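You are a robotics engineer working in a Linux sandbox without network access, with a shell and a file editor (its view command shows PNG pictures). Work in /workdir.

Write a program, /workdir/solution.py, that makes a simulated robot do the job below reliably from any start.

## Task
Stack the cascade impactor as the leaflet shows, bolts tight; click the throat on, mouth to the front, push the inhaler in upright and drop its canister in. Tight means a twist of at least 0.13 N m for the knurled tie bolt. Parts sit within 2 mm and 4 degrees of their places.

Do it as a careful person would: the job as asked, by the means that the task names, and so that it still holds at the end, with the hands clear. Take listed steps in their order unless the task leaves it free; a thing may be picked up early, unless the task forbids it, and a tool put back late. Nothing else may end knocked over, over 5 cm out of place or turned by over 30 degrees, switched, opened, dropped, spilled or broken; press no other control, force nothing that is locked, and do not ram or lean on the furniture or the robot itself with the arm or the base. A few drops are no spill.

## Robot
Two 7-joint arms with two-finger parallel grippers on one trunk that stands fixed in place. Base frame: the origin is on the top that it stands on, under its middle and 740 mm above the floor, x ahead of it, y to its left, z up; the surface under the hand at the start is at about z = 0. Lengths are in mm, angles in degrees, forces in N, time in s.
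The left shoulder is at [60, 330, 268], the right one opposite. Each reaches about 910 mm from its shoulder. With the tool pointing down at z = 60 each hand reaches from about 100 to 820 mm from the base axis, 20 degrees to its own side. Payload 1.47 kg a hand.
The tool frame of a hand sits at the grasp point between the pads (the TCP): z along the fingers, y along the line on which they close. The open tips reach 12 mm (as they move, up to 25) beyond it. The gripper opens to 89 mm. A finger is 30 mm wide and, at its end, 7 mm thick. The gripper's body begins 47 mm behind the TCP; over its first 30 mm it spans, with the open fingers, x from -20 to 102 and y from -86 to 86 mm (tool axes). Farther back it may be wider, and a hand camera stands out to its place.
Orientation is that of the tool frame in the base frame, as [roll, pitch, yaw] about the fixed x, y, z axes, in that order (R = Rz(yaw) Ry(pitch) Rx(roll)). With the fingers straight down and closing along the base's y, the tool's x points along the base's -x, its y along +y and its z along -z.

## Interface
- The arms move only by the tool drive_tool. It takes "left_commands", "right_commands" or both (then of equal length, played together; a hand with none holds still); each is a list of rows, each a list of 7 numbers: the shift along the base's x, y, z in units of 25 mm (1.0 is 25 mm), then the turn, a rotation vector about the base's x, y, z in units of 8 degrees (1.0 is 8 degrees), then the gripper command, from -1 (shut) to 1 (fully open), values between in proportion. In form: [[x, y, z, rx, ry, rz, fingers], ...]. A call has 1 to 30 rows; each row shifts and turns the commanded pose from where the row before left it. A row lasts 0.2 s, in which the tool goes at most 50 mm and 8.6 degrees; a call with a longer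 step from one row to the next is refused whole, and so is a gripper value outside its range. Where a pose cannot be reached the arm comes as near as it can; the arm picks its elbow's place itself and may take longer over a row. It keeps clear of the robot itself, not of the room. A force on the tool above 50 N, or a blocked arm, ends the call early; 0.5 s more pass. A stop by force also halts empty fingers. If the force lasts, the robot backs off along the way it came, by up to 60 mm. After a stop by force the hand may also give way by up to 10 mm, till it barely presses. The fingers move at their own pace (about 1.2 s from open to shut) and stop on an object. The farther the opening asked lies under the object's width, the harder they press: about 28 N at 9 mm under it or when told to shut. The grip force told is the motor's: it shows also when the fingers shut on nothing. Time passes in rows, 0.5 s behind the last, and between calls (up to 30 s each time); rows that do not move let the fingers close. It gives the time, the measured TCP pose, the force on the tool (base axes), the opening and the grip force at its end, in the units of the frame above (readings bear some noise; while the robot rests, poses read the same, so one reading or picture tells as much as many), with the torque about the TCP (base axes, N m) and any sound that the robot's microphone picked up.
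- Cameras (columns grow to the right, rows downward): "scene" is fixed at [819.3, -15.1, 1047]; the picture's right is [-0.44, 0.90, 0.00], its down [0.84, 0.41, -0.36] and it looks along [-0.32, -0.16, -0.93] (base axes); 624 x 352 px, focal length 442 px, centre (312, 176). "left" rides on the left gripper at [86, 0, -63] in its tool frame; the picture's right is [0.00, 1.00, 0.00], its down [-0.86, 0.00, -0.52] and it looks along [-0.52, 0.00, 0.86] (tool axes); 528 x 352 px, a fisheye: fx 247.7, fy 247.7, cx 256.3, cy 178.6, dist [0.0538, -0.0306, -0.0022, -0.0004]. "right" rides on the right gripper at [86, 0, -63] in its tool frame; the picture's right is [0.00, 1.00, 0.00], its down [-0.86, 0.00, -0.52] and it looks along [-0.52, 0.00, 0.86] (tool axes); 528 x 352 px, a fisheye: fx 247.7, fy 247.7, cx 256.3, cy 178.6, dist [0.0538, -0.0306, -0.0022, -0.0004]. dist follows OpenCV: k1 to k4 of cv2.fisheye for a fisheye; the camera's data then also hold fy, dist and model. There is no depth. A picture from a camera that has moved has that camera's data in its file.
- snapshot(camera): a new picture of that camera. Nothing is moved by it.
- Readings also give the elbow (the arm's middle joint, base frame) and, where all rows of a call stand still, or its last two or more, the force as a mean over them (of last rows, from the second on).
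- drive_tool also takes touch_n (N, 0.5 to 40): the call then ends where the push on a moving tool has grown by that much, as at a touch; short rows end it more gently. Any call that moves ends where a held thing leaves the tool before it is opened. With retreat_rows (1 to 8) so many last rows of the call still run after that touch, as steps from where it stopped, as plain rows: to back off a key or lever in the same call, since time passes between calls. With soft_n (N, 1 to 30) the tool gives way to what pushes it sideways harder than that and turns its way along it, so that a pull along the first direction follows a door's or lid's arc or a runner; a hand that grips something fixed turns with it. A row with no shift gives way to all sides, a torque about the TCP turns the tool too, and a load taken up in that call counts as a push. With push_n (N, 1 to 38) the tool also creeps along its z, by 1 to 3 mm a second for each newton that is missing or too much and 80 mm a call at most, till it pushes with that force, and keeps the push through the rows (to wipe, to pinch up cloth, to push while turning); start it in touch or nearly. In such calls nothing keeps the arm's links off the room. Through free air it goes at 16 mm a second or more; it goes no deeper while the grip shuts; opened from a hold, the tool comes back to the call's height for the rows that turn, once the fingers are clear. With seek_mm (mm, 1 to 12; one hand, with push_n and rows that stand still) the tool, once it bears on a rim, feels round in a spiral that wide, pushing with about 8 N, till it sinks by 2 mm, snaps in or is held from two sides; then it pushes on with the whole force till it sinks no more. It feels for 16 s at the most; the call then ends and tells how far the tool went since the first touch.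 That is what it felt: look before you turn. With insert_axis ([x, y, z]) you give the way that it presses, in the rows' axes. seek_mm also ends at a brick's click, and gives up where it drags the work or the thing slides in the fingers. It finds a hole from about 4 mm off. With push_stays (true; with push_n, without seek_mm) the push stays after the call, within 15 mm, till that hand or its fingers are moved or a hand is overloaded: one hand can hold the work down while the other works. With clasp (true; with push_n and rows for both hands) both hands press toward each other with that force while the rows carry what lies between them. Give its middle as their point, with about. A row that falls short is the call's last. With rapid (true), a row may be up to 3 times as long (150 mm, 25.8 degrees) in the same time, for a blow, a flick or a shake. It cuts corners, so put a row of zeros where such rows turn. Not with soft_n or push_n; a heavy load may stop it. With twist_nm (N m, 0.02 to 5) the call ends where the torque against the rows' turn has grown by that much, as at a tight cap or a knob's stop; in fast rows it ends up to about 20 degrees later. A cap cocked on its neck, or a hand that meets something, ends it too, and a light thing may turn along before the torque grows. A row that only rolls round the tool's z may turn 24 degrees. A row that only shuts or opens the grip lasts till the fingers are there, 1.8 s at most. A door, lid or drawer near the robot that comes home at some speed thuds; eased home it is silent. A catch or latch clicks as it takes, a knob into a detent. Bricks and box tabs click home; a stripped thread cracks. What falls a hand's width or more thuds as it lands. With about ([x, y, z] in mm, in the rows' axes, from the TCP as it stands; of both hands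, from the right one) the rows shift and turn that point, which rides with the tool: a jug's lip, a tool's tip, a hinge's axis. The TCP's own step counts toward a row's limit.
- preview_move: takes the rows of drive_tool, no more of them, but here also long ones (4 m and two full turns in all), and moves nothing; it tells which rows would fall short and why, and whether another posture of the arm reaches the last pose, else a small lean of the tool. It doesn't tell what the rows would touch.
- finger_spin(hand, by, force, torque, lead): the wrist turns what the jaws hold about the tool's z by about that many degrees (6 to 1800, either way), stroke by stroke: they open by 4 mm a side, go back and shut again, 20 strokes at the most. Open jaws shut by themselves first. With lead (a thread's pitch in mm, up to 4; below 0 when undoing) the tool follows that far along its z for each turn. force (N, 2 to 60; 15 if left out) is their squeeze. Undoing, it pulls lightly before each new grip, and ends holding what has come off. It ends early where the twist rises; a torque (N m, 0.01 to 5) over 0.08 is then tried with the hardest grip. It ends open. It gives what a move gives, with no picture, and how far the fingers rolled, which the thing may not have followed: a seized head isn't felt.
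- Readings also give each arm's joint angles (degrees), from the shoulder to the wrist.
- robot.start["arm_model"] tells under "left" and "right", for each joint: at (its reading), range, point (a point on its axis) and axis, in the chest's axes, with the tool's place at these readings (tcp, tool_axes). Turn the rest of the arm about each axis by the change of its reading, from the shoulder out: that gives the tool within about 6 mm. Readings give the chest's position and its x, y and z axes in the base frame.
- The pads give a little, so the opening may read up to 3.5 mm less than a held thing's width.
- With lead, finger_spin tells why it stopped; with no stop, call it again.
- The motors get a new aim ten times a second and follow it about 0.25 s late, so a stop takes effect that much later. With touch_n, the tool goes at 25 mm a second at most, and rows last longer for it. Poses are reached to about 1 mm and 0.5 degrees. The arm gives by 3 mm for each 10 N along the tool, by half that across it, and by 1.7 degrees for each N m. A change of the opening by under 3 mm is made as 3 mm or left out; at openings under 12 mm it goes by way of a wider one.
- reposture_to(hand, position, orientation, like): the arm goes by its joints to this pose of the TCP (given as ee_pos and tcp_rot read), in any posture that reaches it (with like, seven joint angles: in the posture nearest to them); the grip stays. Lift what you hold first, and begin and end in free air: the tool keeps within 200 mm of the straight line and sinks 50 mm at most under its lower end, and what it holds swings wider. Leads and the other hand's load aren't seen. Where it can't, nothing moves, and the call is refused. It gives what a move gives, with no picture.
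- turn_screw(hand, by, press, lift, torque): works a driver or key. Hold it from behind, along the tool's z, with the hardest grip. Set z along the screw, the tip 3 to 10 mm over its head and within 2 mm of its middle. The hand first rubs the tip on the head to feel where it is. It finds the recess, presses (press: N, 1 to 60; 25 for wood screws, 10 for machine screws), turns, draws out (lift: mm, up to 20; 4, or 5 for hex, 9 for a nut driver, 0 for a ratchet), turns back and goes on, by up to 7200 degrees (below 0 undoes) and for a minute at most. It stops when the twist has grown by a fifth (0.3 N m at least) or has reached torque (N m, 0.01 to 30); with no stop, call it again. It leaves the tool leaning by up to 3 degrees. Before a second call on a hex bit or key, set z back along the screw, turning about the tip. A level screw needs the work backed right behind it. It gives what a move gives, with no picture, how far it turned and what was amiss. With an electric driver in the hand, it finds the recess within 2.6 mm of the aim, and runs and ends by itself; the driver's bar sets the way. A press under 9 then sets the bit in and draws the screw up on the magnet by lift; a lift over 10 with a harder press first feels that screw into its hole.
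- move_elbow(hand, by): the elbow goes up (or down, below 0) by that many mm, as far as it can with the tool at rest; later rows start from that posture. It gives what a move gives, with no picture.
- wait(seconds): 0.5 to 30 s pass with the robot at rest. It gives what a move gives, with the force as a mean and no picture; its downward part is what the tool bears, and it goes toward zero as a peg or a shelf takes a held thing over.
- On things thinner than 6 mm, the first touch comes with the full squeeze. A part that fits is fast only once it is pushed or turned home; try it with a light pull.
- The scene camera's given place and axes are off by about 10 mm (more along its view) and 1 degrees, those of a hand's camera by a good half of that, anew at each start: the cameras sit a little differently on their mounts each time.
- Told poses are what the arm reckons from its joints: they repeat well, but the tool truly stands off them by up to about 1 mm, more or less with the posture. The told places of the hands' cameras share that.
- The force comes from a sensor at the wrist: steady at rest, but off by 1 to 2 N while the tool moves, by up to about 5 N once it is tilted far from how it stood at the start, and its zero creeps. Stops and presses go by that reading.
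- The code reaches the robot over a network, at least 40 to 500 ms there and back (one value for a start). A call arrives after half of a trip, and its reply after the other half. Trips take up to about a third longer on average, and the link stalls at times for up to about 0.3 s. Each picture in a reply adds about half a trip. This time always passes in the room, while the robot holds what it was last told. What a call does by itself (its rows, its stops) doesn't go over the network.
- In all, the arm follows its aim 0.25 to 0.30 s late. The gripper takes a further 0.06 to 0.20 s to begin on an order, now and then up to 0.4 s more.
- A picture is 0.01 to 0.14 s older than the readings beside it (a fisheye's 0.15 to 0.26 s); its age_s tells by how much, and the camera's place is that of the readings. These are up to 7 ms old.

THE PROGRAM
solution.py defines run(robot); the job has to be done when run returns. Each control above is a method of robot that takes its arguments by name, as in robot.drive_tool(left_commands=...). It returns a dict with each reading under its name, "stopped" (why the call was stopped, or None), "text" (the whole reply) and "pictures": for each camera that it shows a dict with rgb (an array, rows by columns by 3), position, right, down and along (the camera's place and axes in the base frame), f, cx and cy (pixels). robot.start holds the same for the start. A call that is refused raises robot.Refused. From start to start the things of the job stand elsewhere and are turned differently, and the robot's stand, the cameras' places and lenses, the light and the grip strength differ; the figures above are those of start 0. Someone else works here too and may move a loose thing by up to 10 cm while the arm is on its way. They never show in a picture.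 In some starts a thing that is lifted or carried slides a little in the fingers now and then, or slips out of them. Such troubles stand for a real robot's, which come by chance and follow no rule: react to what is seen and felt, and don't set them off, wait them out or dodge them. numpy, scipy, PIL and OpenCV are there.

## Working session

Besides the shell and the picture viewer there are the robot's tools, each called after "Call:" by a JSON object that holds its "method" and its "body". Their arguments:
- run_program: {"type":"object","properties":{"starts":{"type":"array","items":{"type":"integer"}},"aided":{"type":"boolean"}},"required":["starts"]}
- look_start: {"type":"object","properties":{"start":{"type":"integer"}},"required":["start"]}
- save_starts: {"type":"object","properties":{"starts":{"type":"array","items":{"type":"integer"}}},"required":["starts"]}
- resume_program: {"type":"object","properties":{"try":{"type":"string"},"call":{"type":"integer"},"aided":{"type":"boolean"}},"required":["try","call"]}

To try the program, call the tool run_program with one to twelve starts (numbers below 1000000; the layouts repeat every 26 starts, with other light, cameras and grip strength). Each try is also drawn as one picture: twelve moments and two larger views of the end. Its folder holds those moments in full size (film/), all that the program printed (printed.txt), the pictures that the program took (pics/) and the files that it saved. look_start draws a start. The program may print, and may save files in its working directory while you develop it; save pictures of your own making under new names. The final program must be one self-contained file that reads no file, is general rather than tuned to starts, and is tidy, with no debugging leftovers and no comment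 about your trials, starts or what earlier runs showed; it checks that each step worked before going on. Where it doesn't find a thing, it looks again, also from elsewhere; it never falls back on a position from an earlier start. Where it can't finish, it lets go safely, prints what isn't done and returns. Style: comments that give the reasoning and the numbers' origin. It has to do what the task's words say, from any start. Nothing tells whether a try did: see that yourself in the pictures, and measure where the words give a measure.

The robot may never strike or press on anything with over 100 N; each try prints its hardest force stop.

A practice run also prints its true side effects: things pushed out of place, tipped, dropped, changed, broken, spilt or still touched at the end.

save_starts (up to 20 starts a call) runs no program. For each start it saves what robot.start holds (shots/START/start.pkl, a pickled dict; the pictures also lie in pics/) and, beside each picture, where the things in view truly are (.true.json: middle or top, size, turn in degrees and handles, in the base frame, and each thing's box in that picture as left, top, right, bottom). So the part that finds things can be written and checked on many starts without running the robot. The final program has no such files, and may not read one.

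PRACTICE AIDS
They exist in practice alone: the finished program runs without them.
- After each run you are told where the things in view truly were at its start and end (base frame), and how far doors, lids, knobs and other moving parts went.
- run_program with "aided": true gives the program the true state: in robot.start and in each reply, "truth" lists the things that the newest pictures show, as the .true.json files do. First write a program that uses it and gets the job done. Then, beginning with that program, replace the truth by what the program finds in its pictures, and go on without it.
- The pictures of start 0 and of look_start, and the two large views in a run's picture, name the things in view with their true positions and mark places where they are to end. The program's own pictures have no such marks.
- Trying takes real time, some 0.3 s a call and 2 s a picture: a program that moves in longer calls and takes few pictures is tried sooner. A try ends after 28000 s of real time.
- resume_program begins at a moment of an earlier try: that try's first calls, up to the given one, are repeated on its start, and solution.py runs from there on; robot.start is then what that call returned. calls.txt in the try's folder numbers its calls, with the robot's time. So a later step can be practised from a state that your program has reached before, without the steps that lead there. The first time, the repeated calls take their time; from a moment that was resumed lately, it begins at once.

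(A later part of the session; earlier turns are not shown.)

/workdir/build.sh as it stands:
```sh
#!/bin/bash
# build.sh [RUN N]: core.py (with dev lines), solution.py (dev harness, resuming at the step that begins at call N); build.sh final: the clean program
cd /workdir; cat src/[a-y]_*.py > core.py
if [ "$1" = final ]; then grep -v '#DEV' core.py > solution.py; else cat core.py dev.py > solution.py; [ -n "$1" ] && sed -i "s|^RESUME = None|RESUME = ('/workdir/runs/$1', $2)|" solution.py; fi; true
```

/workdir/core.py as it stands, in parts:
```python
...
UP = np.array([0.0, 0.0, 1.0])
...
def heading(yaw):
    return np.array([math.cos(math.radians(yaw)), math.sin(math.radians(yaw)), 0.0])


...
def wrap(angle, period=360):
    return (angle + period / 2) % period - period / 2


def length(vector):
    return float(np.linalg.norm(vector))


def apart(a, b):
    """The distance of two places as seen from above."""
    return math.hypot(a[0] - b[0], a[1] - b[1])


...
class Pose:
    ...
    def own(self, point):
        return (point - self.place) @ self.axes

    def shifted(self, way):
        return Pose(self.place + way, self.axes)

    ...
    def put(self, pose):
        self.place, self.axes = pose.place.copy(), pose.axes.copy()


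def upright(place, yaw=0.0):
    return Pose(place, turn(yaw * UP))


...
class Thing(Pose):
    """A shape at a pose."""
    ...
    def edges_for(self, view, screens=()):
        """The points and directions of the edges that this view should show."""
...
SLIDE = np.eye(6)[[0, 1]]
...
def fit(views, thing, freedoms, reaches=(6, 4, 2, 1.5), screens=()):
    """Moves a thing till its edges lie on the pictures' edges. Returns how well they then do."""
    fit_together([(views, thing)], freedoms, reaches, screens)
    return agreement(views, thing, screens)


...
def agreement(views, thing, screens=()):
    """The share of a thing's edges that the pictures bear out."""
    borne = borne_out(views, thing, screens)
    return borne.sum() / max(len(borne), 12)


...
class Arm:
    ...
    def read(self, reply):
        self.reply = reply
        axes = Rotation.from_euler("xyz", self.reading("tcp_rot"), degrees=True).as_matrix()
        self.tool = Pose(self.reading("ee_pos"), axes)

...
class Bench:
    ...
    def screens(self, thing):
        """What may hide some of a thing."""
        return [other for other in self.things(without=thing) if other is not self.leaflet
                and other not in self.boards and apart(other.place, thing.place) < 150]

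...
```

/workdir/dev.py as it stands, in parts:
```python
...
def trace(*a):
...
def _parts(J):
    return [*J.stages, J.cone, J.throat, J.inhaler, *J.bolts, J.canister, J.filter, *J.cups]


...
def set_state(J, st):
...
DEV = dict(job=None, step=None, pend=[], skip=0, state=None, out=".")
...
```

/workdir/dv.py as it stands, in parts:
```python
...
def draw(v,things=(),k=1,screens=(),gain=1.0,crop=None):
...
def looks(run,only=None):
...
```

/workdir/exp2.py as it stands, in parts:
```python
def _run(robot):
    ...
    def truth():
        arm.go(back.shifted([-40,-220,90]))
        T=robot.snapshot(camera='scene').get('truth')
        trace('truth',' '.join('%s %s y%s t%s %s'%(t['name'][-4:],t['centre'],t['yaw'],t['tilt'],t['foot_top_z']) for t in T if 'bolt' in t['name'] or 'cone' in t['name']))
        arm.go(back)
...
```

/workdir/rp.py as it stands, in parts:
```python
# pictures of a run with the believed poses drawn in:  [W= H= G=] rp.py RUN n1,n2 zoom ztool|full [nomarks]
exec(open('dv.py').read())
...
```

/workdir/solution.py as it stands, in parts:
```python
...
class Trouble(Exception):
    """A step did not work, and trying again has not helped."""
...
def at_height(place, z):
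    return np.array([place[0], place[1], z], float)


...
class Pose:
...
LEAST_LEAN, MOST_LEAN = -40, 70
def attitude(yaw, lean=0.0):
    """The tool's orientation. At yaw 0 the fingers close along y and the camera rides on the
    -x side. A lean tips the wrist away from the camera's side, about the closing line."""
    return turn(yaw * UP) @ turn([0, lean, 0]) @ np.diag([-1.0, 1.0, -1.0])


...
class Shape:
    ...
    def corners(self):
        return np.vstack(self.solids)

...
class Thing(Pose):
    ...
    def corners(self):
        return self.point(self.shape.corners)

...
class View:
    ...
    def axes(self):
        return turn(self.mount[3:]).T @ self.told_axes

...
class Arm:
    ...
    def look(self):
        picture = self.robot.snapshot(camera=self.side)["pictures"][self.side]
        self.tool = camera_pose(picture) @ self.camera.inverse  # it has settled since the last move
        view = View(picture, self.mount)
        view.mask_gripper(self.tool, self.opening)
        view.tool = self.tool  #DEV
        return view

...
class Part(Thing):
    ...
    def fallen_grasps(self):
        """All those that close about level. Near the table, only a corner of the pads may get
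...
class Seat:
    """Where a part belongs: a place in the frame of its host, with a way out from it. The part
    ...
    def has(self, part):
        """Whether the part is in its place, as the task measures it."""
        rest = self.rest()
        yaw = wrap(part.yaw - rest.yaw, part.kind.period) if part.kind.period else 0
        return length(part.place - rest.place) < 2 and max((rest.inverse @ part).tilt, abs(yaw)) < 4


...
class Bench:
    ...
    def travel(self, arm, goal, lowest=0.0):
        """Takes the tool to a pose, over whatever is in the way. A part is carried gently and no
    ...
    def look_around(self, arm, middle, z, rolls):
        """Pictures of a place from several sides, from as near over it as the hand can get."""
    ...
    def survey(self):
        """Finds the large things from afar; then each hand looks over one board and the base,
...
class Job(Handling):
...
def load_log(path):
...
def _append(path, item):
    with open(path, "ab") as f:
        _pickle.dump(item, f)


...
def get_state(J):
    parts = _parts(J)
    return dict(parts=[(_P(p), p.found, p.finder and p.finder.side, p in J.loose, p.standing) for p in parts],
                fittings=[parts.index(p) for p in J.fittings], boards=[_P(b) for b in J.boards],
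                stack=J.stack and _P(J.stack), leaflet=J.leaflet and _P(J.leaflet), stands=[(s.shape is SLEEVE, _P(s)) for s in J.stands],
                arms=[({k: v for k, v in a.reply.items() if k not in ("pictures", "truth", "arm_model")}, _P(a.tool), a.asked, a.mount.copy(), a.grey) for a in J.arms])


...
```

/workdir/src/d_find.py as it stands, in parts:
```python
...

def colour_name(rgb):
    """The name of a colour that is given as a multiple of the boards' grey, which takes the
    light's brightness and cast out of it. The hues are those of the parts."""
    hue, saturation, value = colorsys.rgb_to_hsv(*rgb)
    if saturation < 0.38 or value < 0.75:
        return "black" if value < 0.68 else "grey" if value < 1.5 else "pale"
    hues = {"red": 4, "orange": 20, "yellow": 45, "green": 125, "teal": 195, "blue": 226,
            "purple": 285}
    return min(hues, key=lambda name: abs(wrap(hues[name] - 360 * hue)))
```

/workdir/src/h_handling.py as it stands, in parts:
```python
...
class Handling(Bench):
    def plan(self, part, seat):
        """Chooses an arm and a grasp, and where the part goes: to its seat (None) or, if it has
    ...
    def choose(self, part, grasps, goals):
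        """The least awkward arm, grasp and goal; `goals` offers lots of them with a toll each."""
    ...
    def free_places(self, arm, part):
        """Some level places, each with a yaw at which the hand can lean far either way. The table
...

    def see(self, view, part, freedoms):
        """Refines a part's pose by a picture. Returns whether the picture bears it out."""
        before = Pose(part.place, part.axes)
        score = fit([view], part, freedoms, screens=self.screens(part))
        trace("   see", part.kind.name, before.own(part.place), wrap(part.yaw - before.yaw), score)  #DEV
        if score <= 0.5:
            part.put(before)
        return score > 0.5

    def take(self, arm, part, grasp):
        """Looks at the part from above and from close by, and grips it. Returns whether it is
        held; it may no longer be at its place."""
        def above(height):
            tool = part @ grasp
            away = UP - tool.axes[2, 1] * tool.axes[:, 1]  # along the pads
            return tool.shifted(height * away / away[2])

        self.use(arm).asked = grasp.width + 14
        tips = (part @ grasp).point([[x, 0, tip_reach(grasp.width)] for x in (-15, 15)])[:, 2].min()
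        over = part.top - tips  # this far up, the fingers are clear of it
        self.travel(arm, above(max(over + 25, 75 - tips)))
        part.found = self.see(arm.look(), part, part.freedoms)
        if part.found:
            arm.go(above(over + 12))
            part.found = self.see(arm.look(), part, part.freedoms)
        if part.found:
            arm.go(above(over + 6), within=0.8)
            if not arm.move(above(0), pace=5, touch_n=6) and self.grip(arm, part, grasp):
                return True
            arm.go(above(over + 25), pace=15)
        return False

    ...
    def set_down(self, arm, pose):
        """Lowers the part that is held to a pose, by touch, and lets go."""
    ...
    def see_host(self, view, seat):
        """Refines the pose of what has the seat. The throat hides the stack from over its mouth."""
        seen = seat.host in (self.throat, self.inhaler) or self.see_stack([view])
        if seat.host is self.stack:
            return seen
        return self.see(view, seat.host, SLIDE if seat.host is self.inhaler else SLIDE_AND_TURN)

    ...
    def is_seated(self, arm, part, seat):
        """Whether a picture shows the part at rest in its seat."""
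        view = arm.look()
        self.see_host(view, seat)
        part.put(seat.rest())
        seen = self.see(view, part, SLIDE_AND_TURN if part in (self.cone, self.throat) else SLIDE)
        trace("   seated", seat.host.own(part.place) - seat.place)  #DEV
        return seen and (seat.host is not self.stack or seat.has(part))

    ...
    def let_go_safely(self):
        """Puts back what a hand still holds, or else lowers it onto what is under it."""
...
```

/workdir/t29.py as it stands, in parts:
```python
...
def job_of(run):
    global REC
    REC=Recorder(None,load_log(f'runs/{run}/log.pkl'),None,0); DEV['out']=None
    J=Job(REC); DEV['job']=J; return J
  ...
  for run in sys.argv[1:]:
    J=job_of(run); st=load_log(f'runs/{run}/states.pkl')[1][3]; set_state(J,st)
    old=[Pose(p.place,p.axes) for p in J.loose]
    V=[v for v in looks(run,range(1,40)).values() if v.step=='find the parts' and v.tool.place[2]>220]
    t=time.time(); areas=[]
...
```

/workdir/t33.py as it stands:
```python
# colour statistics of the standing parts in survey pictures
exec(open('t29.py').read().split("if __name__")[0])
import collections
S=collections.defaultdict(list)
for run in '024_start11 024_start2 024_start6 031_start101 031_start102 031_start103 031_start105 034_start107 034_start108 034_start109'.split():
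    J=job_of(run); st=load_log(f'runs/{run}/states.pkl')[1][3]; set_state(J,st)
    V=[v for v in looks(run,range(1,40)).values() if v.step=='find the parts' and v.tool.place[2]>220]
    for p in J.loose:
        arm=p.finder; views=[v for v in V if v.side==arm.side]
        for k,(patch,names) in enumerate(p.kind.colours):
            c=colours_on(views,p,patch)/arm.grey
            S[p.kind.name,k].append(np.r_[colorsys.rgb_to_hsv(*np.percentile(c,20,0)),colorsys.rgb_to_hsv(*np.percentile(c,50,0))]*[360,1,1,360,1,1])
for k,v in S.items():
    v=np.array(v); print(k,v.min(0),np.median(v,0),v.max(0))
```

```bash
cd /workdir; python3 - <<'E'
p='src/d_find.py'; s=open(p).read()
i=s.index("def colour_name")
s=s[:i]+'''# Hue, saturation and brightness as multiples of the boards' grey, which takes the light out of
# them; measured on the parts, in the darkest fifth of a patch.
COLOURS = {"black": (35, 0.25, 0.42), "grey": (30, 0.2, 1.0), "pale": (30, 0.17, 3.0),
           "table": (77, 0.28, 2.9), "red": (5, 0.78, 1.6), "orange": (20, 0.8, 1.9),
           "yellow": (45, 0.77, 2.0), "green": (126, 0.55, 1.1), "teal": (201, 0.62, 1.4),
           "blue": (225, 0.58, 1.3), "purple": (282, 0.49, 1.1)}


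def colour_name(rgb):
    def spot(hue, saturation, value):
        return saturation * heading(hue) + 0.25 * math.log(value + 0.01) * UP

    hue, saturation, value = colorsys.rgb_to_hsv(*rgb)
    seen = spot(360 * hue, saturation, value)
    return min(COLOURS, key=lambda name: length(spot(*COLOURS[name]) - seen))
'''
open(p,'w').write(s)
p='src/h_handling.py'; s=open(p).read()
old=s[s.index("    def see(self, view, part, freedoms):"):s.index("    def take(self")]
new='''    def see(self, view, part, freedoms):
        """Refines a part's pose by a picture. Returns whether the picture bears it out. Its rings
        can be mistaken for each other, so a poor fit is begun anew from places round about."""
        best, score = None, 0
        for way in [np.zeros(3)] + [3 * heading(angle) for angle in range(0, 360, 60)]:
            if score < 0.75:
                guess = Thing(part.shape, part.shifted(way))
                agreed = fit([view], guess, freedoms, screens=self.screens(part))
                if agreed > score + 0.05:
                    best, score = guess, agreed
        trace("   see", part.kind.name, best and part.own(best.place), best and wrap(best.yaw - part.yaw), score)  #DEV
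        if score > 0.5:
            part.put(best)
        return score > 0.5

'''
s=s.replace(old,new)
open(p,'w').write(s)
E
./build.sh; cat > t36.py <<'E'
exec(open('t29.py').read().split("if __name__")[0])
for run,n,name in (('034_start109',231,'cup'),('034_start108',61,'purple stage'),('034_start108',63,'purple stage')):
    J=job_of(run); v=looks(run,[n])[n]; set_state(J,v.state)
    p=min([p for p in _parts(J) if p.kind.name==name],key=lambda p:apart(p.place,v.tool.place))
    if name=='cup': p.put(J.stack@upright(92*UP))
    t=time.time(); J.see(v,p,SLIDE); print(time.time()-t)
E
python3 t36.py; sed -i "s/S\[p.kind.name,k\].append/S2[p.kind.name,k][colour_name(np.percentile(c,20,0))]+=1; S[p.kind.name,k].append/; s/^S=coll.*/&; S2=collections.defaultdict(collections.Counter)/" t33.py; echo "print({k:dict(v) for k,v in S2.items()})" >> t33.py; python3 t33.py | tail -1
```

```text
[0 0]    see cup [ 3.27 -1.91  0.  ] 0.00 0.79
0.015560626983642578
[0 0]    see purple stage [ 3.23 -4.34  0.  ] 0.00 0.85
0.16406989097595215
[0 0]    see purple stage [ 2.04 -4.4   0.  ] 0.00 0.89
0.111602783203125
{('purple stage', 0): {'purple': 10}, ('blue stage', 0): {'blue': 10}, ('green stage', 0): {'green': 10}, ('yellow stage', 0): {'yellow': 10}, ('orange stage', 0): {'orange': 10}, ('red stage', 0): {'red': 10}, ('cone', 0): {'pale': 10}, ('throat', 0): {'orange': 9, 'red': 1}, ('inhaler', 0): {'teal': 10}, ('bolt', 0): {'grey': 20}, ('canister', 0): {'pale': 10}, ('filter', 0): {'pale': 10}, ('filter', 1): {'black': 10}, ('cup', 0): {'pale': 50}}
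```

```bash
cd /workdir; cat > t36.py <<'E'
exec(open('t29.py').read().split("if __name__")[0])
run,n,name='034_start109',231,'cup'
J=job_of(run); v=looks(run,[n])[n]; set_state(J,v.state)
p=min([p for p in _parts(J) if p.kind.name==name],key=lambda p:apart(p.place,v.tool.place))
p.put(J.stack@upright(92*UP)); print(p.place,J.stack.place,[ (s.shape.top) for s in J.screens(p)])
ims=[draw(v,[p],5,J.screens(p),crop=(p.middle,500,500))]
print(agreement([v],p,J.screens(p)),len(p.edges_for(v,J.screens(p))[0]))
J.see(v,p,SLIDE)
ims.append(draw(v,[p],5,J.screens(p),crop=(p.middle,500,500)))
cv2.imwrite('v/a.png',np.hstack(ims))
E
python3 t36.py
```

```text
[ 546.71 -112.56   92.  ] [ 546.71 -112.56    0.  ] [np.float64(95.3)]
0.6666666666666666 33
[0 0]    see cup [ 3.27 -1.91  0.  ] 0.00 0.79
```

View /workdir/v/a.png

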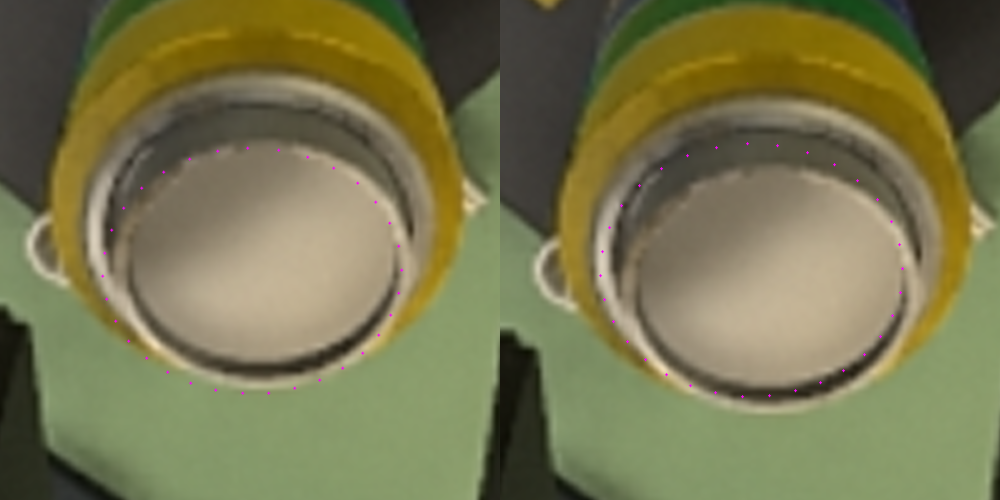

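```bash
cd /workdir; python3 - <<'E'
p='src/h_handling.py'; s=open(p).read()
old=s[s.index("    def see(self, view, part, freedoms):"):s.index("    def take(self")]
new='''    def see(self, view, part, freedoms, doubt=0):
        """Refines a part's pose by a picture. Returns whether the picture bears it out. Where its
        place is in doubt by some mm, its rings can be mistaken for each other; a poor fit is then
        begun anew from places round about."""
        best, score = None, 0
        for way in [np.zeros(3)] + [doubt * heading(a) for a in range(0, 360, 60) if doubt]:
            if score < 0.75:
                guess = Thing(part.shape, part.shifted(way))
                agreed = fit([view], guess, freedoms, screens=self.screens(part))
                if agreed > score + 0.05:
                    best, score = guess, agreed
        trace("   see", part.kind.name, best and part.own(best.place), best and wrap(best.yaw - part.yaw), score)  #DEV
        if score > 0.5:
            part.put(best)
        return score > 0.5

'''
s=s.replace(old,new)
s=s.replace("""        self.travel(arm, above(max(over + 25, 75 - tips)))
        part.found = self.see(arm.look(), part, part.freedoms)
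""","""        self.travel(arm, above(max(over + 25, 75 - tips)))
        part.found = self.see(arm.look(), part, part.freedoms, doubt=3)
""")
s=s.replace("        return seen and (seat.host is not self.stack or seat.has(part))","        return seen")
open(p,'w').write(s)
E
cat > exp3.py <<'E'


_job_run = _run
def _truth(reply, name, place):
    T = [t for t in reply.get("truth") or [] if name.split()[0] in t["name"]]
    return min(T, key=lambda t: apart(t["centre"], place)) if T else None


def _tumble(J, part, tilt, widths=None):
    places = {arm: J.free_places(arm, part) for arm in J.arms}
    def goals(arm, grasp):
        for lean in wrap(grasp.slant + np.arange(0, 360, 90)):
            if LEAST_LEAN <= lean <= MOST_LEAN and (not widths or grasp.width in widths):
                rest = Thing(part.shape, Pose(np.zeros(3), attitude(0, lean) @ grasp.axes.T))
                rest.place = -at_height(rest.middle, rest.corners[:, 2].min())
                if abs(rest.tilt - tilt) < 8:
                    yield ((lean - 15) / 20) ** 2, (place @ rest for place in places[arm]), False
    choice = J.choose(part, part.fallen_grasps(), goals)
    if not choice:
        raise Trouble("no plan")
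    return choice[:3]


def _run(robot):
    key = round(robot.start["right_ee_pos"][0])
    if key not in (449, 425):
        return _job_run(robot)
    J = Job(robot); DEV["job"] = J; DEV["step"] = "find the parts"
    J.survey()
    _append("states.pkl", (REC.n, 0, "start", get_state(J))); _append("states.pkl", (REC.n, 1, "after", get_state(J)))
    see = J.see
    def lenient(view, part, freedoms, doubt=0):
        before = Pose(part.place, part.axes)
        see(view, part, freedoms, doubt)
        if length(before.place - part.place) > 6:
            part.put(before)
        return True
    J.see = lenient
    if key == 449:
        todo = [(J.stages[1], (90, 180, -1, -1)), (J.cups[0], (90, 180, -1, -1)), (J.filter, (90, 180)), (J.cone, (90, 180, -1, -1))]
    else:
        todo = [(J.canister, (90, 180, -1, -1)), (J.inhaler, (90, 180, -1, -1)), (J.throat, (90, 180, -1)), (J.bolts[0], (90,))]
    for part, tilts in todo:
        for tilt in tilts:
            DEV["step"] = "tumble"
            trace("TUMBLE", part.kind.name, tilt)
            try:
                if tilt < 0:
                    arm, grasp, goal = J.plan(part, Seat(J.stack, 500 * UP + [2000, 0, 0], 1, 1))
                else:
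                    arm, grasp, goal = _tumble(J, part, tilt)
                if not J.take(arm, part, grasp):
                    trace("NOT TAKEN"); break
                J.set_down(arm, goal)
                part.standing = part.tilt < 5
                DEV["step"] = "pictures %s %d" % (part.kind.name, round(part.tilt))
                arm.look()
                if not part.standing:
                    J.look_around(arm, at_height(part.middle, 0), 250, (-100, 0, 100))
                J.look_around(arm, at_height(part.middle, 0), part.top + 50, (-100, 0, 100) if not part.standing else (0,))
                t = _truth(REC.last, part.kind.name, part.middle)
                trace("truth", t and (t["centre"], t["yaw"], t["tilt"], t["foot_top_z"]), "believed", part.middle, part.yaw, part.tilt)
                if t and (apart(t["centre"], part.middle) > 10 or abs(t["tilt"] - part.tilt) > 25):
                    part.put(part.shifted(at_height(t["centre"] - part.middle, 0)))
                    if abs(t["tilt"] - part.tilt) > 25:
                        break
            except (Trouble, Lost, robot.Refused) as e:
                trace("TROUBLE", _tb.format_exc())
                for arm in J.arms:
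                    if arm.held:
                        J.let_go_safely()
                break
E
./build.sh; cat exp3.py >> solution.py; python3 - <<'E'
exec(open('/workdir/t29.py').read().split("if __name__")[0])
exec(open('/workdir/exp3.py').read())
for run in ('034_start108',):
    J=job_of(run); set_state(J,load_log(f'runs/{run}/states.pkl')[1][3])
    for part,tilts in [(J.stages[1], (90, 180, -1, -1)), (J.cups[0], (90, 180, -1, -1)), (J.filter, (90, 180)), (J.cone, (90, 180, -1, -1)),(J.canister, (90, 180, -1, -1)), (J.inhaler, (90, 180, -1, -1)), (J.throat, (90, 180, -1)), (J.bolts[0], (90,))]:
        home=Pose(part.place,part.axes)
        for tilt in tilts:
            t=time.time()
            try:
                arm,grasp,goal=J.plan(part,Seat(J.stack,[2000,0,500],1,1)) if tilt<0 else _tumble(J,part,tilt)
            except Trouble as e: print(e); break
            part.put(goal); part.standing=part.tilt<5; part.finder=arm; print('%.1f'%(time.time()-t),end=' ')
        part.put(home); part.standing=True
E
```

```text
[0 0] plan blue stage right toll 8 take 17 goal 5 total 22 lean -30 60 roll -3 -72 53.50 [399.22 -55.33  27.  ] tilt 0 90
1.1 [0 0] plan blue stage right toll 6 take 16 goal 8 total 23 lean -20 70 roll -69 -71 53.50 [390.  -50.   21.3] tilt 90 180
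0.7 [0 0] plan blue stage right toll 8 take 17 goal 65 total 82 lean -30 60 roll -12 -72 53.50 [380.78 -44.67  26.99] tilt 180 90
1.7 [0 0] plan blue stage right toll 6 take 16 goal 8 total 23 lean -20 70 roll -69 -71 53.50 [390. -50.   0.] tilt 90 0
0.7 [0 0] plan cup right toll 17 take 19 goal 5 total 24 lean 60 -30 roll -14 28 36 [ 594.8 -323.    26. ] tilt 0 90
1.0 [0 0] plan cup right toll 13 take 26 goal 5 total 36 lean -30 60 roll -150 -122 36 [ 600. -320.   20.] tilt 90 180
0.7 [0 0] plan cup right toll 17 take 20 goal 65 total 85 lean 60 -30 roll -106 28 36 [ 605.2  -317.     25.99] tilt 180 90
1.0 [0 0] plan cup right toll 13 take 26 goal 5 total 36 lean -30 60 roll -150 -122 36 [ 600. -320.    8.] tilt 90 0
0.6 [0 0] plan filter left toll 12 take 14 goal 8 total 22 lean -20 70 roll 13 12 36 [364.76  67.25  18.  ] tilt 0 90
1.1 [0 0] plan filter left toll 15 take 24 goal 8 total 32 lean -20 70 roll 10 11 36 [360.  70.  11.] tilt 90 180
0.7 [0 0] plan cone left toll 11 take 20 goal 5 total 25 lean -30 60 roll -45 -8 54 [339.1  -35.76  54.6 ] tilt 0 90
1.2 [0 0] plan cone left toll 5 take 14 goal 5 total 19 lean -30 60 roll -7 -7 54 [300.   10.   36.4] tilt 90 180
0.5 [0 0] plan cone left toll 13 take 15 goal 63 total 78 lean -40 50 roll -7 -6 54 [260.9   55.76  54.6 ] tilt 180 90
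1.4 [0 0] plan cone left toll 8 take 17 goal 8 total 25 lean -20 70 roll -6 -6 54 [270.  40.   0.] tilt 90 0
0.6 [0 0] plan canister left toll 8 take 17 goal 5 total 22 lean -30 60 roll -10 10 22.70 [323.47 116.45  11.7 ] tilt 0 90
1.5 [0 0] plan canister left toll 10 take 19 goal 5 total 24 lean -30 60 roll 10 10 22.70 [300.  130.   54.2] tilt 90 180
0.7 [0 0] plan canister left toll 10 take 19 goal 65 total 84 lean 60 -30 roll 3 10 22.70 [323.47 116.45  11.61] tilt 180 90
1.7 [0 0] plan canister left toll 8 take 17 goal 5 total 22 lean 60 -30 roll 10 13 22.70 [330.  70.   0.] tilt 90 0
0.7 [0 0] plan inhaler left toll 5 take 14 goal 5 total 19 lean -30 60 roll 38 -9 28.30 [ 404.05 -104.34   30.2 ] tilt 0 90
1.2 [0 0] plan inhaler left toll 6 take 15 goal 5 total 20 lean -30 60 roll -9 -9 28.30 [356.07 -43.2   56.2 ] tilt 90 180
0.6 [0 0] plan inhaler left toll 6 take 15 goal 65 total 80 lean 60 -30 roll -9 -8 28.30 [344.05 -44.34  30.2 ] tilt 180 90
1.4 [0 0] plan inhaler left toll 5 take 14 goal 5 total 19 lean 60 -30 roll -8 -7 28.30 [333.93 -26.8    0.  ] tilt 90 0
0.6 [0 0] plan throat left toll 5 take 14 goal 5 total 19 lean 60 -30 roll 37 9 30 [275.66 144.05  36.1 ] tilt 0 90
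0.5 [0 0] plan throat left toll 8 take 17 goal 5 total 22 lean 60 -30 roll 10 -12 30 [275.3   90.82  52.2 ] tilt 90 180
0.4 [0 0] plan throat left toll 5 take 14 goal 68 total 81 lean -20 70 roll -12 -9 30 [255.95  94.34  36.1 ] tilt 180 90
0.4 [0 0] plan bolt left toll 6 take 10 goal 8 total 17 lean -20 70 roll -116 -11 21.80 [300.05  17.95  10.6 ] tilt 0 90
2.1 
```

Call:
{"method": "run_program", "body": {"starts": [107,108,109,111], "aided": true}}

```text
start 107: the program ran to its end; ended at 406 s after 234 calls; force stops 0; side effects: none; picture: runs/035_start107/film.png
truly, at the start (base frame, mm): impactor base middle [535.0, -103.0, 26.0], turned 73.0 degrees; black filter cassette middle [610.0, 189.0, 14.0], turned 97.0 degrees; purple impactor stage middle [446.0, -426.0, 19.0], turned 90.0 degrees; collection cup middle [617.0, 122.0, 14.0], turned 97.0 degrees; blue impactor stage middle [533.0, -426.0, 19.0], turned 90.0 degrees; collection cup middle [625.0, 54.0, 14.0], turned 97.0 degrees; green impactor stage middle [446.0, -340.0, 19.0], turned 90.0 degrees; collection cup middle [620.0, -255.0, 14.0], turned 90.0 degrees; yellow impactor stage middle [533.0, -254.0, 19.0], turned 90.0 degrees; collection cup middle [620.0, -340.0, 14.0], turned 90.0 degrees; orange impactor stage middle [446.0, -254.0, 19.0], turned 90.0 degrees; collection cup middle [620.0, -425.0, 14.0], turned 90.0 degrees; red impactor stage middle [533.0, -340.0, 19.0], turned 90.0 degrees; inlet cone middle [449.0, 70.0, 26.0], turned 97.0 degrees; test inhaler middle [548.0, 58.0, 36.0], turned 97.0 degrees; test canister middle [540.0, 155.0, 36.0], turned 97.0 degrees
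truly, at the end (base frame, mm): impactor base middle [535.0, -103.0, 26.0], turned 73.0 degrees; black filter cassette middle [610.0, 189.0, 14.0], turned 97.0 degrees; purple impactor stage middle [446.0, -426.0, 19.0], turned 90.0 degrees; collection cup middle [356.0, 63.0, 18.0], turned 60.0 degrees; blue impactor stage middle [421.0, -50.0, 11.0], turned 158.0 degrees; collection cup middle [625.0, 54.0, 14.0], turned 97.0 degrees; green impactor stage middle [446.0, -340.0, 19.0], turned 90.0 degrees; collection cup middle [620.0, -255.0, 14.0], turned 90.0 degrees; yellow impactor stage middle [533.0, -254.0, 19.0], turned 90.0 degrees; collection cup middle [620.0, -340.0, 14.0], turned 90.0 degrees; orange impactor stage middle [446.0, -254.0, 19.0], turned 90.0 degrees; collection cup middle [620.0, -425.0, 14.0], turned 90.0 degrees; red impactor stage middle [533.0, -340.0, 19.0], turned 90.0 degrees; inlet cone middle [449.0, 70.0, 26.0], turned 97.0 degrees; test inhaler middle [548.0, 58.0, 36.0], turned 97.0 degrees; test canister middle [540.0, 155.0, 36.0], turned 97.0 degrees
calls 234 real 865 cpu 37

start 108: the program ran to its end; ended at 223 s after 115 calls; force stops 0; side effects: none; picture: runs/035_start108/film.png
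truly, at the start (base frame, mm): impactor base middle [517.0, -95.0, 26.0], turned 91.0 degrees; black filter cassette middle [596.0, 201.0, 14.0], turned 100.0 degrees; purple impactor stage middle [453.0, -434.0, 19.0], turned 93.0 degrees; collection cup middle [608.0, 134.0, 14.0], turned 100.0 degrees; blue impactor stage middle [540.0, -428.0, 19.0], turned 93.0 degrees; collection cup middle [620.0, 68.0, 14.0], turned 100.0 degrees; green impactor stage middle [448.0, -348.0, 19.0], turned 93.0 degrees; collection cup middle [617.0, -252.0, 14.0], turned 93.0 degrees; yellow impactor stage middle [530.0, -257.0, 19.0], turned 93.0 degrees; collection cup middle [622.0, -337.0, 14.0], turned 93.0 degrees; orange impactor stage middle [443.0, -262.0, 19.0], turned 93.0 degrees; collection cup middle [627.0, -422.0, 14.0], turned 93.0 degrees; red impactor stage middle [535.0, -343.0, 19.0], turned 93.0 degrees; inlet cone middle [444.0, 72.0, 26.0], turned 100.0 degrees; test inhaler middle [542.0, 67.0, 36.0], turned 100.0 degrees; test canister middle [529.0, 163.0, 36.0], turned 100.0 degrees
truly, at the end (base frame, mm): impactor base middle [517.0, -95.0, 26.0], turned 91.0 degrees; black filter cassette middle [596.0, 201.0, 14.0], turned 100.0 degrees; purple impactor stage middle [453.0, -434.0, 19.0], turned 93.0 degrees; collection cup middle [608.0, 134.0, 14.0], turned 100.0 degrees; blue impactor stage middle [540.0, -428.0, 19.0], turned 93.0 degrees; collection cup middle [620.0, 68.0, 14.0], turned 100.0 degrees; green impactor stage middle [448.0, -348.0, 19.0], turned 93.0 degrees; collection cup middle [617.0, -252.0, 14.0], turned 93.0 degrees; yellow impactor stage middle [530.0, -257.0, 19.0], turned 93.0 degrees; collection cup middle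 [622.0, -337.0, 14.0], turned 93.0 degrees; orange impactor stage middle [443.0, -262.0, 19.0], turned 93.0 degrees; collection cup middle [627.0, -422.0, 14.0], turned 93.0 degrees; red impactor stage middle [535.0, -343.0, 19.0], turned 93.0 degrees; inlet cone middle [444.0, 72.0, 26.0], turned 100.0 degrees; test inhaler middle [390.0, -83.0, 22.0], turned 30.0 degrees; test canister middle [528.0, 163.0, 36.0], turned 100.0 degrees
calls 115 real 482 cpu 30

start 109: the program ran to its end; ended at 1305 s after 699 calls; force stops 0; side effects: none; picture: runs/035_start109/film.png
truly, at the start (base frame, mm): impactor base middle [536.0, -112.0, 26.0], turned 91.0 degrees; black filter cassette middle [619.0, 182.0, 14.0], turned 92.0 degrees; purple impactor stage middle [442.0, -439.0, 19.0], turned 92.0 degrees; collection cup middle [622.0, 114.0, 14.0], turned 92.0 degrees; blue impactor stage middle [529.0, -436.0, 19.0], turned 92.0 degrees; collection cup middle [624.0, 46.0, 14.0], turned 92.0 degrees; green impactor stage middle [439.0, -353.0, 19.0], turned 92.0 degrees; collection cup middle [610.0, -262.0, 14.0], turned 92.0 degrees; yellow impactor stage middle [523.0, -264.0, 19.0], turned 92.0 degrees; collection cup middle [613.0, -347.0, 14.0], turned 92.0 degrees; orange impactor stage middle [436.0, -267.0, 19.0], turned 92.0 degrees; collection cup middle [616.0, -432.0, 14.0], turned 92.0 degrees; red impactor stage middle [526.0, -350.0, 19.0], turned 92.0 degrees; inlet cone middle [450.0, 76.0, 26.0], turned 92.0 degrees; test inhaler middle [547.0, 56.0, 36.0], turned 92.0 degrees; test canister middle [547.0, 153.0, 36.0], turned 92.0 degrees
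truly, at the end (base frame, mm): impactor base middle [536.0, -112.0, 26.0], turned 91.0 degrees; purple impactor stage middle [547.0, -112.0, 31.0], turned 168.0 degrees; blue impactor stage middle [547.0, -112.0, 49.0], turned 168.0 degrees; green impactor stage middle [547.0, -112.0, 67.0], turned 123.0 degrees; yellow impactor stage middle [547.0, -112.0, 85.0], turned 107.0 degrees; orange impactor stage middle [547.0, -113.0, 103.0], turned 92.0 degrees; red impactor stage middle [546.0, -113.0, 121.0], turned 122.0 degrees; inlet cone middle [546.0, -112.0, 145.0], turned 91.0 degrees; test inhaler middle [590.0, -112.0, 198.0], turned 87.0 degrees; test canister middle [600.0, -112.0, 213.0], turned 48.0 degrees; knurled tie bolt middle [546.0, -69.0, 103.0], turned -67.0 degrees; knurled tie bolt middle [548.0, -155.0, 103.0], turned -49.0 degrees; throat middle [557.0, -112.0, 175.0], turned 91.0 degrees; impactor leaflet middle [238.0, -287.0, 133.0], turned 85.0 degrees; stage board middle [523.0, -350.0, 4.0], turned 92.0 degrees; inlet board middle [526.0, 141.0, 33.0], turned 92.0 degrees
The bolts bear 0.21 and 0.23 N m.
The impactor is assembled.
calls 699 real 2531 cpu 35

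start 111: the program ran to its end; ended at 191 s after 118 calls; force stops 0; side effects: none; picture: runs/035_start111/film.png
truly, at the start (base frame, mm): impactor base middle [493.0, -105.0, 26.0], turned 102.0 degrees; black filter cassette middle [628.0, 191.0, 14.0], turned 93.0 degrees; purple impactor stage middle [427.0, -427.0, 19.0], turned 85.0 degrees; collection cup middle [632.0, 123.0, 14.0], turned 93.0 degrees; blue impactor stage middle [513.0, -435.0, 19.0], turned 85.0 degrees; collection cup middle [635.0, 56.0, 14.0], turned 93.0 degrees; green impactor stage middle [434.0, -342.0, 19.0], turned 85.0 degrees; collection cup middle [615.0, -272.0, 14.0], turned 85.0 degrees; yellow impactor stage middle [528.0, -264.0, 19.0], turned 85.0 degrees; collection cup middle [607.0, -357.0, 14.0], turned 85.0 degrees; orange impactor stage middle [442.0, -256.0, 19.0], turned 85.0 degrees; collection cup middle [600.0, -442.0, 14.0], turned 85.0 degrees; red impactor stage middle [521.0, -349.0, 19.0], turned 85.0 degrees; inlet cone middle [461.0, 82.0, 26.0], turned 93.0 degrees; test inhaler middle [558.0, 65.0, 36.0], turned 93.0 degrees; test canister middle [557.0, 162.0, 36.0], turned 93.0 degrees
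truly, at the end (base frame, mm): impactor base middle [493.0, -105.0, 26.0], turned 102.0 degrees; black filter cassette middle [503.0, -103.0, 26.0], turned 75.0 degrees; purple impactor stage middle [504.0, -104.0, 31.0], turned 172.0 degrees; collection cup middle [632.0, 123.0, 14.0], turned 93.0 degrees; blue impactor stage middle [514.0, -415.0, 19.0], turned 90.0 degrees; collection cup middle [635.0, 56.0, 14.0], turned 93.0 degrees; green impactor stage middle [434.0, -342.0, 19.0], turned 85.0 degrees; collection cup middle [615.0, -272.0, 14.0], turned 85.0 degrees; yellow impactor stage middle [528.0, -264.0, 19.0], turned 85.0 degrees; collection cup middle [608.0, -357.0, 14.0], turned 85.0 degrees; orange impactor stage middle [442.0, -256.0, 19.0], turned 85.0 degrees; collection cup middle [504.0, -104.0, 44.0], turned 173.0 degrees; red impactor stage middle [521.0, -349.0, 19.0], turned 85.0 degrees; inlet cone middle [461.0, 82.0, 26.0], turned 93.0 degrees; test inhaler middle [558.0, 65.0, 36.0], turned 93.0 degrees; test canister middle [557.0, 162.0, 36.0], turned 93.0 degrees
The blue stage has slipped out of the fingers.
Stopped: the blue stage was not found.
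Not done: stack the blue stage
calls 118 real 438 cpu 23
```

```bash
cd /workdir; for s in 107 108; do echo == $s; cut -c1-220 runs/035_start$s/trace.txt | grep -v '^    \|^Trace\|located\|^  File\|leaflet' ; done
```

```text
== 107
[0 0] large [0.8  0.56 0.81 0.88]
[12 25]    elbow left [ 23.  43.  31.  68. -22.  74. -78.] [ 28.  41.  23.  69. -16.  73. -81.] None
[17 33] calibrated left [-7.33 -3.25  3.57 -0.53 -0.28 -0.36] [0.84 0.84 0.84 0.84 0.84 0.84 0.84] [ 544.74 -105.62    0.  ] -16.71
[17 33]    then [-7.9  -4.51  3.1  -0.8  -0.14 -0.24] [ 544.95 -105.11    0.  ] [ 544.46 -106.15    0.  ]
[34 73]    elbow right [-16.  30.  46. 111. -27.  51. -71.] [  5.  23.  23. 112. -12.  47. -81.] None
[35 73] calibrated right [ 2.29 -1.68 -2.57 -0.    0.26  0.37] [0.8 0.8 0.8 0.8 0.8 0.8 0.8] [ 545.52 -104.98    0.  ] -16.96
[35 73]    then [ 3.21 -1.2  -2.82  0.15 -0.03  0.25] [ 545.7  -105.14    0.  ] [ 545.47 -104.96    0.  ]
[35 73] TUMBLE blue stage 90
[35 73] plan blue stage right toll 8 take 17 goal 5 total 22 lean -30 60 roll -3 57 53.50 [420.   -69.35  27.  ] tilt 0 90
[37 92]    see blue stage [-0.01  2.34  0.  ] 0.00 0.82
[39 93]    see blue stage [ 0.56 -1.62  0.  ] 0.00 0.88
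[42 98]    gripped 53.10 27.40 [0.18 0.1  0.37]
[43 98]    see blue stage [-2.66  0.28  0.  ] 0.00 0.58
[45 104]    elbow right [   2.   20.    8.  141.   87.   56. -157.] [   2.   20.    8.  141.   87.   56. -157.] None
[46 106]    stop stopped in row 9 (right hand): touch None 53.10
[46 106]    set down [ 0.62  0.94 -1.6 ] [ 0.5 -0.3  0.2] [   2.    22.6    7.8  140.    87.9   55.7 -159.4]
[62 131] truth ([418.0, -79.0, 27.0], 180.0, 90, [-7.0, 61.0]) believed [420. -80.  27.] 90.00 90.00
[62 131] TUMBLE blue stage 180
[62 131] plan blue stage right toll 6 take 15 goal 8 total 23 lean -20 70 roll 54 -69 53.50 [420.  -50.   21.3] tilt 90 180
[64 136]    elbow right [  7.  19.  38. 117. -28.  66. -29.] [ 28.  16.  16. 118. -21.  63. -34.] None
[65 136]    see blue stage [ 0.42  1.56 -1.14] -0.53 1.00
[67 137]    see blue stage [-0.13 -0.47  0.35] 0.10 1.00
[70 143]    gripped 53.70 28.00 [ 0.6  -0.25  0.31]
[71 143]    see blue stage [-0.19 -0.71 -0.01] 0.00 0.97
[74 152]    elbow right [ 88.  34. -23. 127. -70.  63. 155.] [ 76.  33. -11. 127. -74.  68. 157.] None
[76 155]    stop stopped in row 9 (right hand): touch None 53.70
[76 155]    set down [-0.53  0.5   0.2 ] [0.2 0.3 1.3] [ 76.3  36.3 -10.7 125.5 -74.   67.7 159.3]
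[91 178] truth ([420.0, -49.0, 11.0], 42.0, 180, [0.0, 23.0]) believed [420.   -50.    10.65] -45.00 180.00
[91 178] TUMBLE blue stage -1
[91 178] plan blue stage right toll 8 take 17 goal 65 total 82 lean -30 60 roll 5 57 53.50 [420.   -90.65  26.99] tilt 180 90
[93 184]    see blue stage [-0.22 -0.77 -0.  ] 0.00 1.00
[95 185]    see blue stage [ 0.93 -0.1   0.  ] -0.00 0.92
[98 190]    gripped 54.00 27.60 [ 0.38 -0.03 -0.03]
[99 190]    see blue stage [-0.72 -3.24  0.  ] 0.00 0.70
[101 194]    elbow right [  13.   20.   -3.  141.   89.   60. -157.] [  13.   20.   -4.  141.   89.   59. -157.] None
[102 197]    stop stopped in row 11 (right hand): touch None 54.00
[102 197]    set down [ 0.42  0.77 -4.09] [ 0.5 -0.5  0.1] [  15.1   22.9   -5.4  139.8   90.4   60.3 -159.9]
[117 220] truth ([423.0, -80.0, 27.0], 0.0, 90, [-3.0, 57.0]) believed [420.   -80.    26.99] 90.00 90.00
[117 220] TUMBLE blue stage -1
[117 220] plan blue stage right toll 6 take 15 goal 8 total 23 lean -20 70 roll 54 -69 53.50 [420. -50.   0.] tilt 90 0
[119 225]    elbow right [ 20.  17.  24. 118. -24.  64. -32.] [ 20.  17.  24. 118. -24.  64. -32.] None
[120 225]    see blue stage [-2.52 -0.07 -0.44] -0.34 0.90
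[122 226]    see blue stage [-0.26 -0.01  0.11] 0.18 0.85
[126 232]    gripped 53.10 27.40 [ 0.75  0.06 -0.08]
[127 232]    see blue stage [-0.84 -0.02 -1.35] 0.00 0.70
[130 241]    elbow right [ 76.  32. -10. 127. -74.  69. 157.] [ 76.  32. -10. 127. -74.  69. 157.] None
[132 244]    stop stopped in row 9 (right hand): touch None 53.10
[132 244]    set down [ 0.15 -0.01 -1.67] [-0.1  0.4  1. ] [ 75.7  36.3 -10.3 125.5 -74.2  67.8 159.4]
[137 251] truth ([421.0, -50.0, 11.0], 158.0, 0, [0.0, 23.0]) believed [420.   -50.    10.65] 58.34 0.00
[137 251] TUMBLE cup 90
[137 251] plan cup left toll 12 take 14 goal 8 total 22 lean -20 70 roll 65 12 36 [365.2  67.   18. ] tilt 0 90
[140 262]    elbow left [ 31.  44. -25.  78.  34.  77.  42.] [ 24.  42. -15.  79.  28.  74.  46.] None
[141 262]    see cup [ 0.03 -0.89  0.  ] 0.00 0.96
[143 263]    see cup [-0.77 -0.31  0.  ] 0.00 0.88
[147 268]    gripped 35.70 26.70 [ 0.07  0.33 -0.13]
[148 268]    see cup [0.29 0.52 0.  ] 0.00 0.79
[150 275]    elbow left [  23.   13.   28.  170. -158.   74.  175.] [  24.   13.   28.  170. -158.   74.  175.] None
[152 278]    stop stopped in row 9 (left hand): touch None 35.70
[152 278]    set down [ 0.15 -0.28 -0.46] [ 0.6 -0.6  0.1] [  24.1   21.1   25.5  169.2 -159.8   81.4  173.8]
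[168 303] truth ([360.0, 70.0, 18.0], 60.0, 90, [-7.0, 43.0]) believed [360.  70.  18.] -30.00 90.00
[168 303] TUMBLE cup 180
[168 303] plan cup left toll 13 take 22 goal 5 total 28 lean -30 60 roll 10 11 36 [360.  70.  12.] tilt 90 180
[170 309]    see cup [-0.7   0.7  -2.81] 3.25 0.82
[172 310]    see cup [ 0.24 -0.24  2.07] -3.72 0.67
[176 315]    gripped 35.70 27.80 [-0.19  0.33 -0.03]
[177 315]    see cup [-0.07  0.07  1.05] 0.00 0.69
[179 321]    elbow left [  41.    6.    8.  165. -158.   51.  175.] [  41.    6.    8.  165. -158.   51.  175.] None
[181 325]    stop stopped in row 8 (left hand): touch None 35.70
[181 325]    set down [-0.28  0.56  0.32] [ 0.5 -0.6  0.1] [  36.4   10.    12.6  164.9 -158.7   56.1  175.5]
[197 350] truth ([360.0, 70.0, 6.0], 96.0, 180, [0.0, 12.0]) believed [360.  70.   6.] 15.00 180.00
[197 350] TUMBLE cup -1
[197 350] plan cup left toll 12 take 14 goal 68 total 82 lean -20 70 roll -48 12 36 [354.8  73.   18. ] tilt 180 90
[199 357]    see cup [ 0.32  0.32 -0.  ] 0.00 0.73
[201 359]    see cup [-0.2   0.05  0.  ] -0.00 0.78
[206 364]    gripped 35.70 27.80 [0.81 0.31 0.47]
[207 364]    see cup [ 0.19 -0.03 -0.  ] 0.00 0.72
[210 373]    stop stopped in row 9 (left hand): touch None 35.70
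[210 373]    set down [-0.07 -0.13  0.56] [0.9 0.  1.1] [ 91.3  69.6 -23.4 160.9  34.7 -92.5  48.7]
[215 381]    elbow left [ 27.  14.  14.  96. 176. -70. -80.] [ 27.  14.  14.  96. 176. -70. -80.] None
[218 386]    elbow left [   5.   25.   51.   90.  160.  -74. -163.] [  13.   22.   38.   90.  166.  -73. -168.] None
[221 389]    elbow left [ -10.   59.  101.   99.  122.  -95. -175.] [ -10.   59.  101.   99.  122.  -95. -175.] None
[224 391] TROUBLE Traceback (most recent call last):
<run_path>.Trouble: the left arm does not reach [344.  57. 250.]

[224 391] TUMBLE filter 90
[224 391] plan filter left toll 13 take 23 goal 5 total 28 lean 60 -30 roll -47 -13 36 [357.25  14.76  18.  ] tilt 0 90
[226 397]    elbow left [ -34.   97.  119.  114.   93.  -90. -176.] [ -34.   97.  118.  114.   93.  -90. -176.] None
[229 400] TROUBLE Traceback (most recent call last):
<run_path>.Trouble: the left arm does not reach [603. 200. 100.]

[229 400] TUMBLE cone 90
[229 400] plan cone left toll 14 take 17 goal 8 total 24 lean -20 70 roll -94 -4 30 [279.1   -5.76  46.74] tilt 0 90
[231 404]    elbow left [ -39.   99.  117.  116.   91.  -85. -175.] [ -39.   98.  116.  116.   92.  -84. -176.] None
[234 406] TROUBLE Traceback (most recent call last):
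<run_path>.Trouble: the left arm does not reach [447.  68. 104.]

== 108
[0 0] large [0.83 0.71 0.85 0.8 ]
[17 35] calibrated left [-0.33 -3.59 -4.26 -0.05  0.44  0.42] [0.75 0.75 0.75 0.75 0.75 0.75 0.75] [528.2  -94.11   0.  ] 0.80
[17 35]    then [-0.47 -3.68 -4.6  -0.1   0.45  0.42] [528.45 -93.85   0.  ] [528.18 -94.06   0.  ]
[25 59]    elbow right [-68.  21.  78. 103. -21.  74. -92.] [ -42.    8.   44.  103.   -6.   71. -103.] None
[35 78]    elbow right [-23.  33.  56. 113. -35.  52. -65.] [  6.  22.  23. 114. -12.  46. -81.] None
[36 78] calibrated right [-0.09 -3.55 -1.69 -0.1  -0.21  0.27] [0.82 0.82 0.82 0.82 0.82 0.82 0.82] [528.01 -94.8    0.  ] 1.05
[36 78]    then [ 0.06 -4.19 -2.22 -0.28 -0.23  0.23] [528.26 -94.68   0.  ] [527.89 -95.05   0.  ]
[36 78] TUMBLE canister 90
[36 78] plan canister left toll 13 take 15 goal 5 total 21 lean -30 60 roll -25 11 22.70 [323.47 116.45  11.7 ] tilt 0 90
[39 103]    see canister [-0.06 -2.52  0.  ] 0.00 0.67
[41 105]    see canister [-0.36  1.33  0.  ] 0.00 0.64
[45 111]    gripped 22.40 27.70 [0.17 0.55 0.7 ]
[46 111]    see canister [-3.16  4.45  0.  ] 0.00 0.77
[48 118]    elbow left [175.  65. -66. 174. 174.  27. -79.] [175.  65. -66. 174. 174.  27. -79.] None
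[51 121] TROUBLE Traceback (most recent call last):
<run_path>.Trouble: the left arm does not reach [281. 140.  50.]

[53 128]    elbow left [ 64.  62. -62.  80.  34.  92. -44.] [ 31.  43.  -8.  81.  -5.  84. -20.] None
[55 131]    stop stopped in row 8 (left hand): touch None 22.40
[55 131]    set down [-0.02  1.23  0.6 ] [0.  0.5 0.6] [ 31.2  43.6  -8.2  82.6  -5.1  82.1 -19. ]
[61 139] TUMBLE inhaler 90
[61 139] plan inhaler left toll 5 take 14 goal 5 total 19 lean -30 60 roll 38 -9 28.30 [ 404.05 -104.34   30.2 ] tilt 0 90
[64 146]    elbow left [ 27.  47. -10.  66.  21.  95.  25.] [ 27.  47. -10.  66.  21.  94.  25.] None
[65 146]    see inhaler [ 0.27 -0.31  0.  ] 0.01 0.71
[67 148]    see inhaler [-1.57  0.04  0.  ] 0.01 0.66
[71 154]    gripped 28.50 27.80 [-0.39  0.01  0.38]
[72 154]    see inhaler [-2.2  -0.08  0.  ] 0.00 0.67
[75 162]    stop stopped in row 11 (left hand): touch None 28.50
[75 162]    set down [ 1.05 -0.28 -3.66] [-0.6 -1.6  1.7] [ 59.8  45.7 -17.1 145.4 -17.1 -72.5  10. ]
[80 171]    elbow left [  63.   51.  -32.   42. -156.  -92.   72.] [  63.   51.  -32.   42. -156.  -92.   72.] None
[83 175]    elbow left [  54.   56.  -10.   30. -172.  -95.  125.] [  54.   56.  -10.   30. -172.  -95.  125.] None
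[86 178] TROUBLE Traceback (most recent call last):
<run_path>.Trouble: the left arm does not reach [403. -96. 250.]

[86 178] TUMBLE throat 90
[86 178] plan throat left toll 5 take 14 goal 5 total 19 lean 60 -30 roll 36 9 30 [275.66 144.05  36.1 ] tilt 0 90
[88 185]    elbow left [ 144.   65. -110.  155. -115.  -15.  176.] [ 144.   65. -110.  155. -115.  -15.  176.] None
[90 186]    see throat [-2.03 -0.67  0.  ] 0.96 0.72
[92 187]    see throat [0.42 0.28 0.  ] 0.70 0.72
[97 194]    gripped 30.10 28.10 [ 0.26 -0.14 -1.36]
[98 194]    see throat [-0.17 -0.42  0.  ] 0.00 0.53
[100 200]    elbow left [  78.   62.  -64.  103. -134.  -85.  143.] [  57.   45.  -30.  100. -158.  -73.  167.] None
[102 204]    stop stopped in row 7 (left hand): touch None 30.10
[102 204]    set down [ 0.07 -0.38  2.11] [0.4 0.7 0.3] [  64.9   51.6  -41.4   99.4 -149.5  -74.3  158.8]
[107 211]    elbow left [  95.   61. -104.  125. -122.  -95.  176.] [  95.   61. -104.  125. -122.  -95.  176.] None
[110 214] TROUBLE Traceback (most recent call last):
<run_path>.Trouble: the left arm does not reach [310. 147. 250.]

[110 214] TUMBLE bolt 90
[110 214] plan bolt left toll 6 take 9 goal 8 total 16 lean -20 70 roll 60 34 21.80 [292.05   9.95  10.6 ] tilt 0 90
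[112 220]    elbow left [  74.   57.  -95.  118. -122.  -95.  176.] [  74.   57.  -95.  118. -122.  -95.  176.] None
[115 223] TROUBLE Traceback (most recent call last):
<run_path>.Trouble: the left arm does not reach [409. 238. 182.]
```

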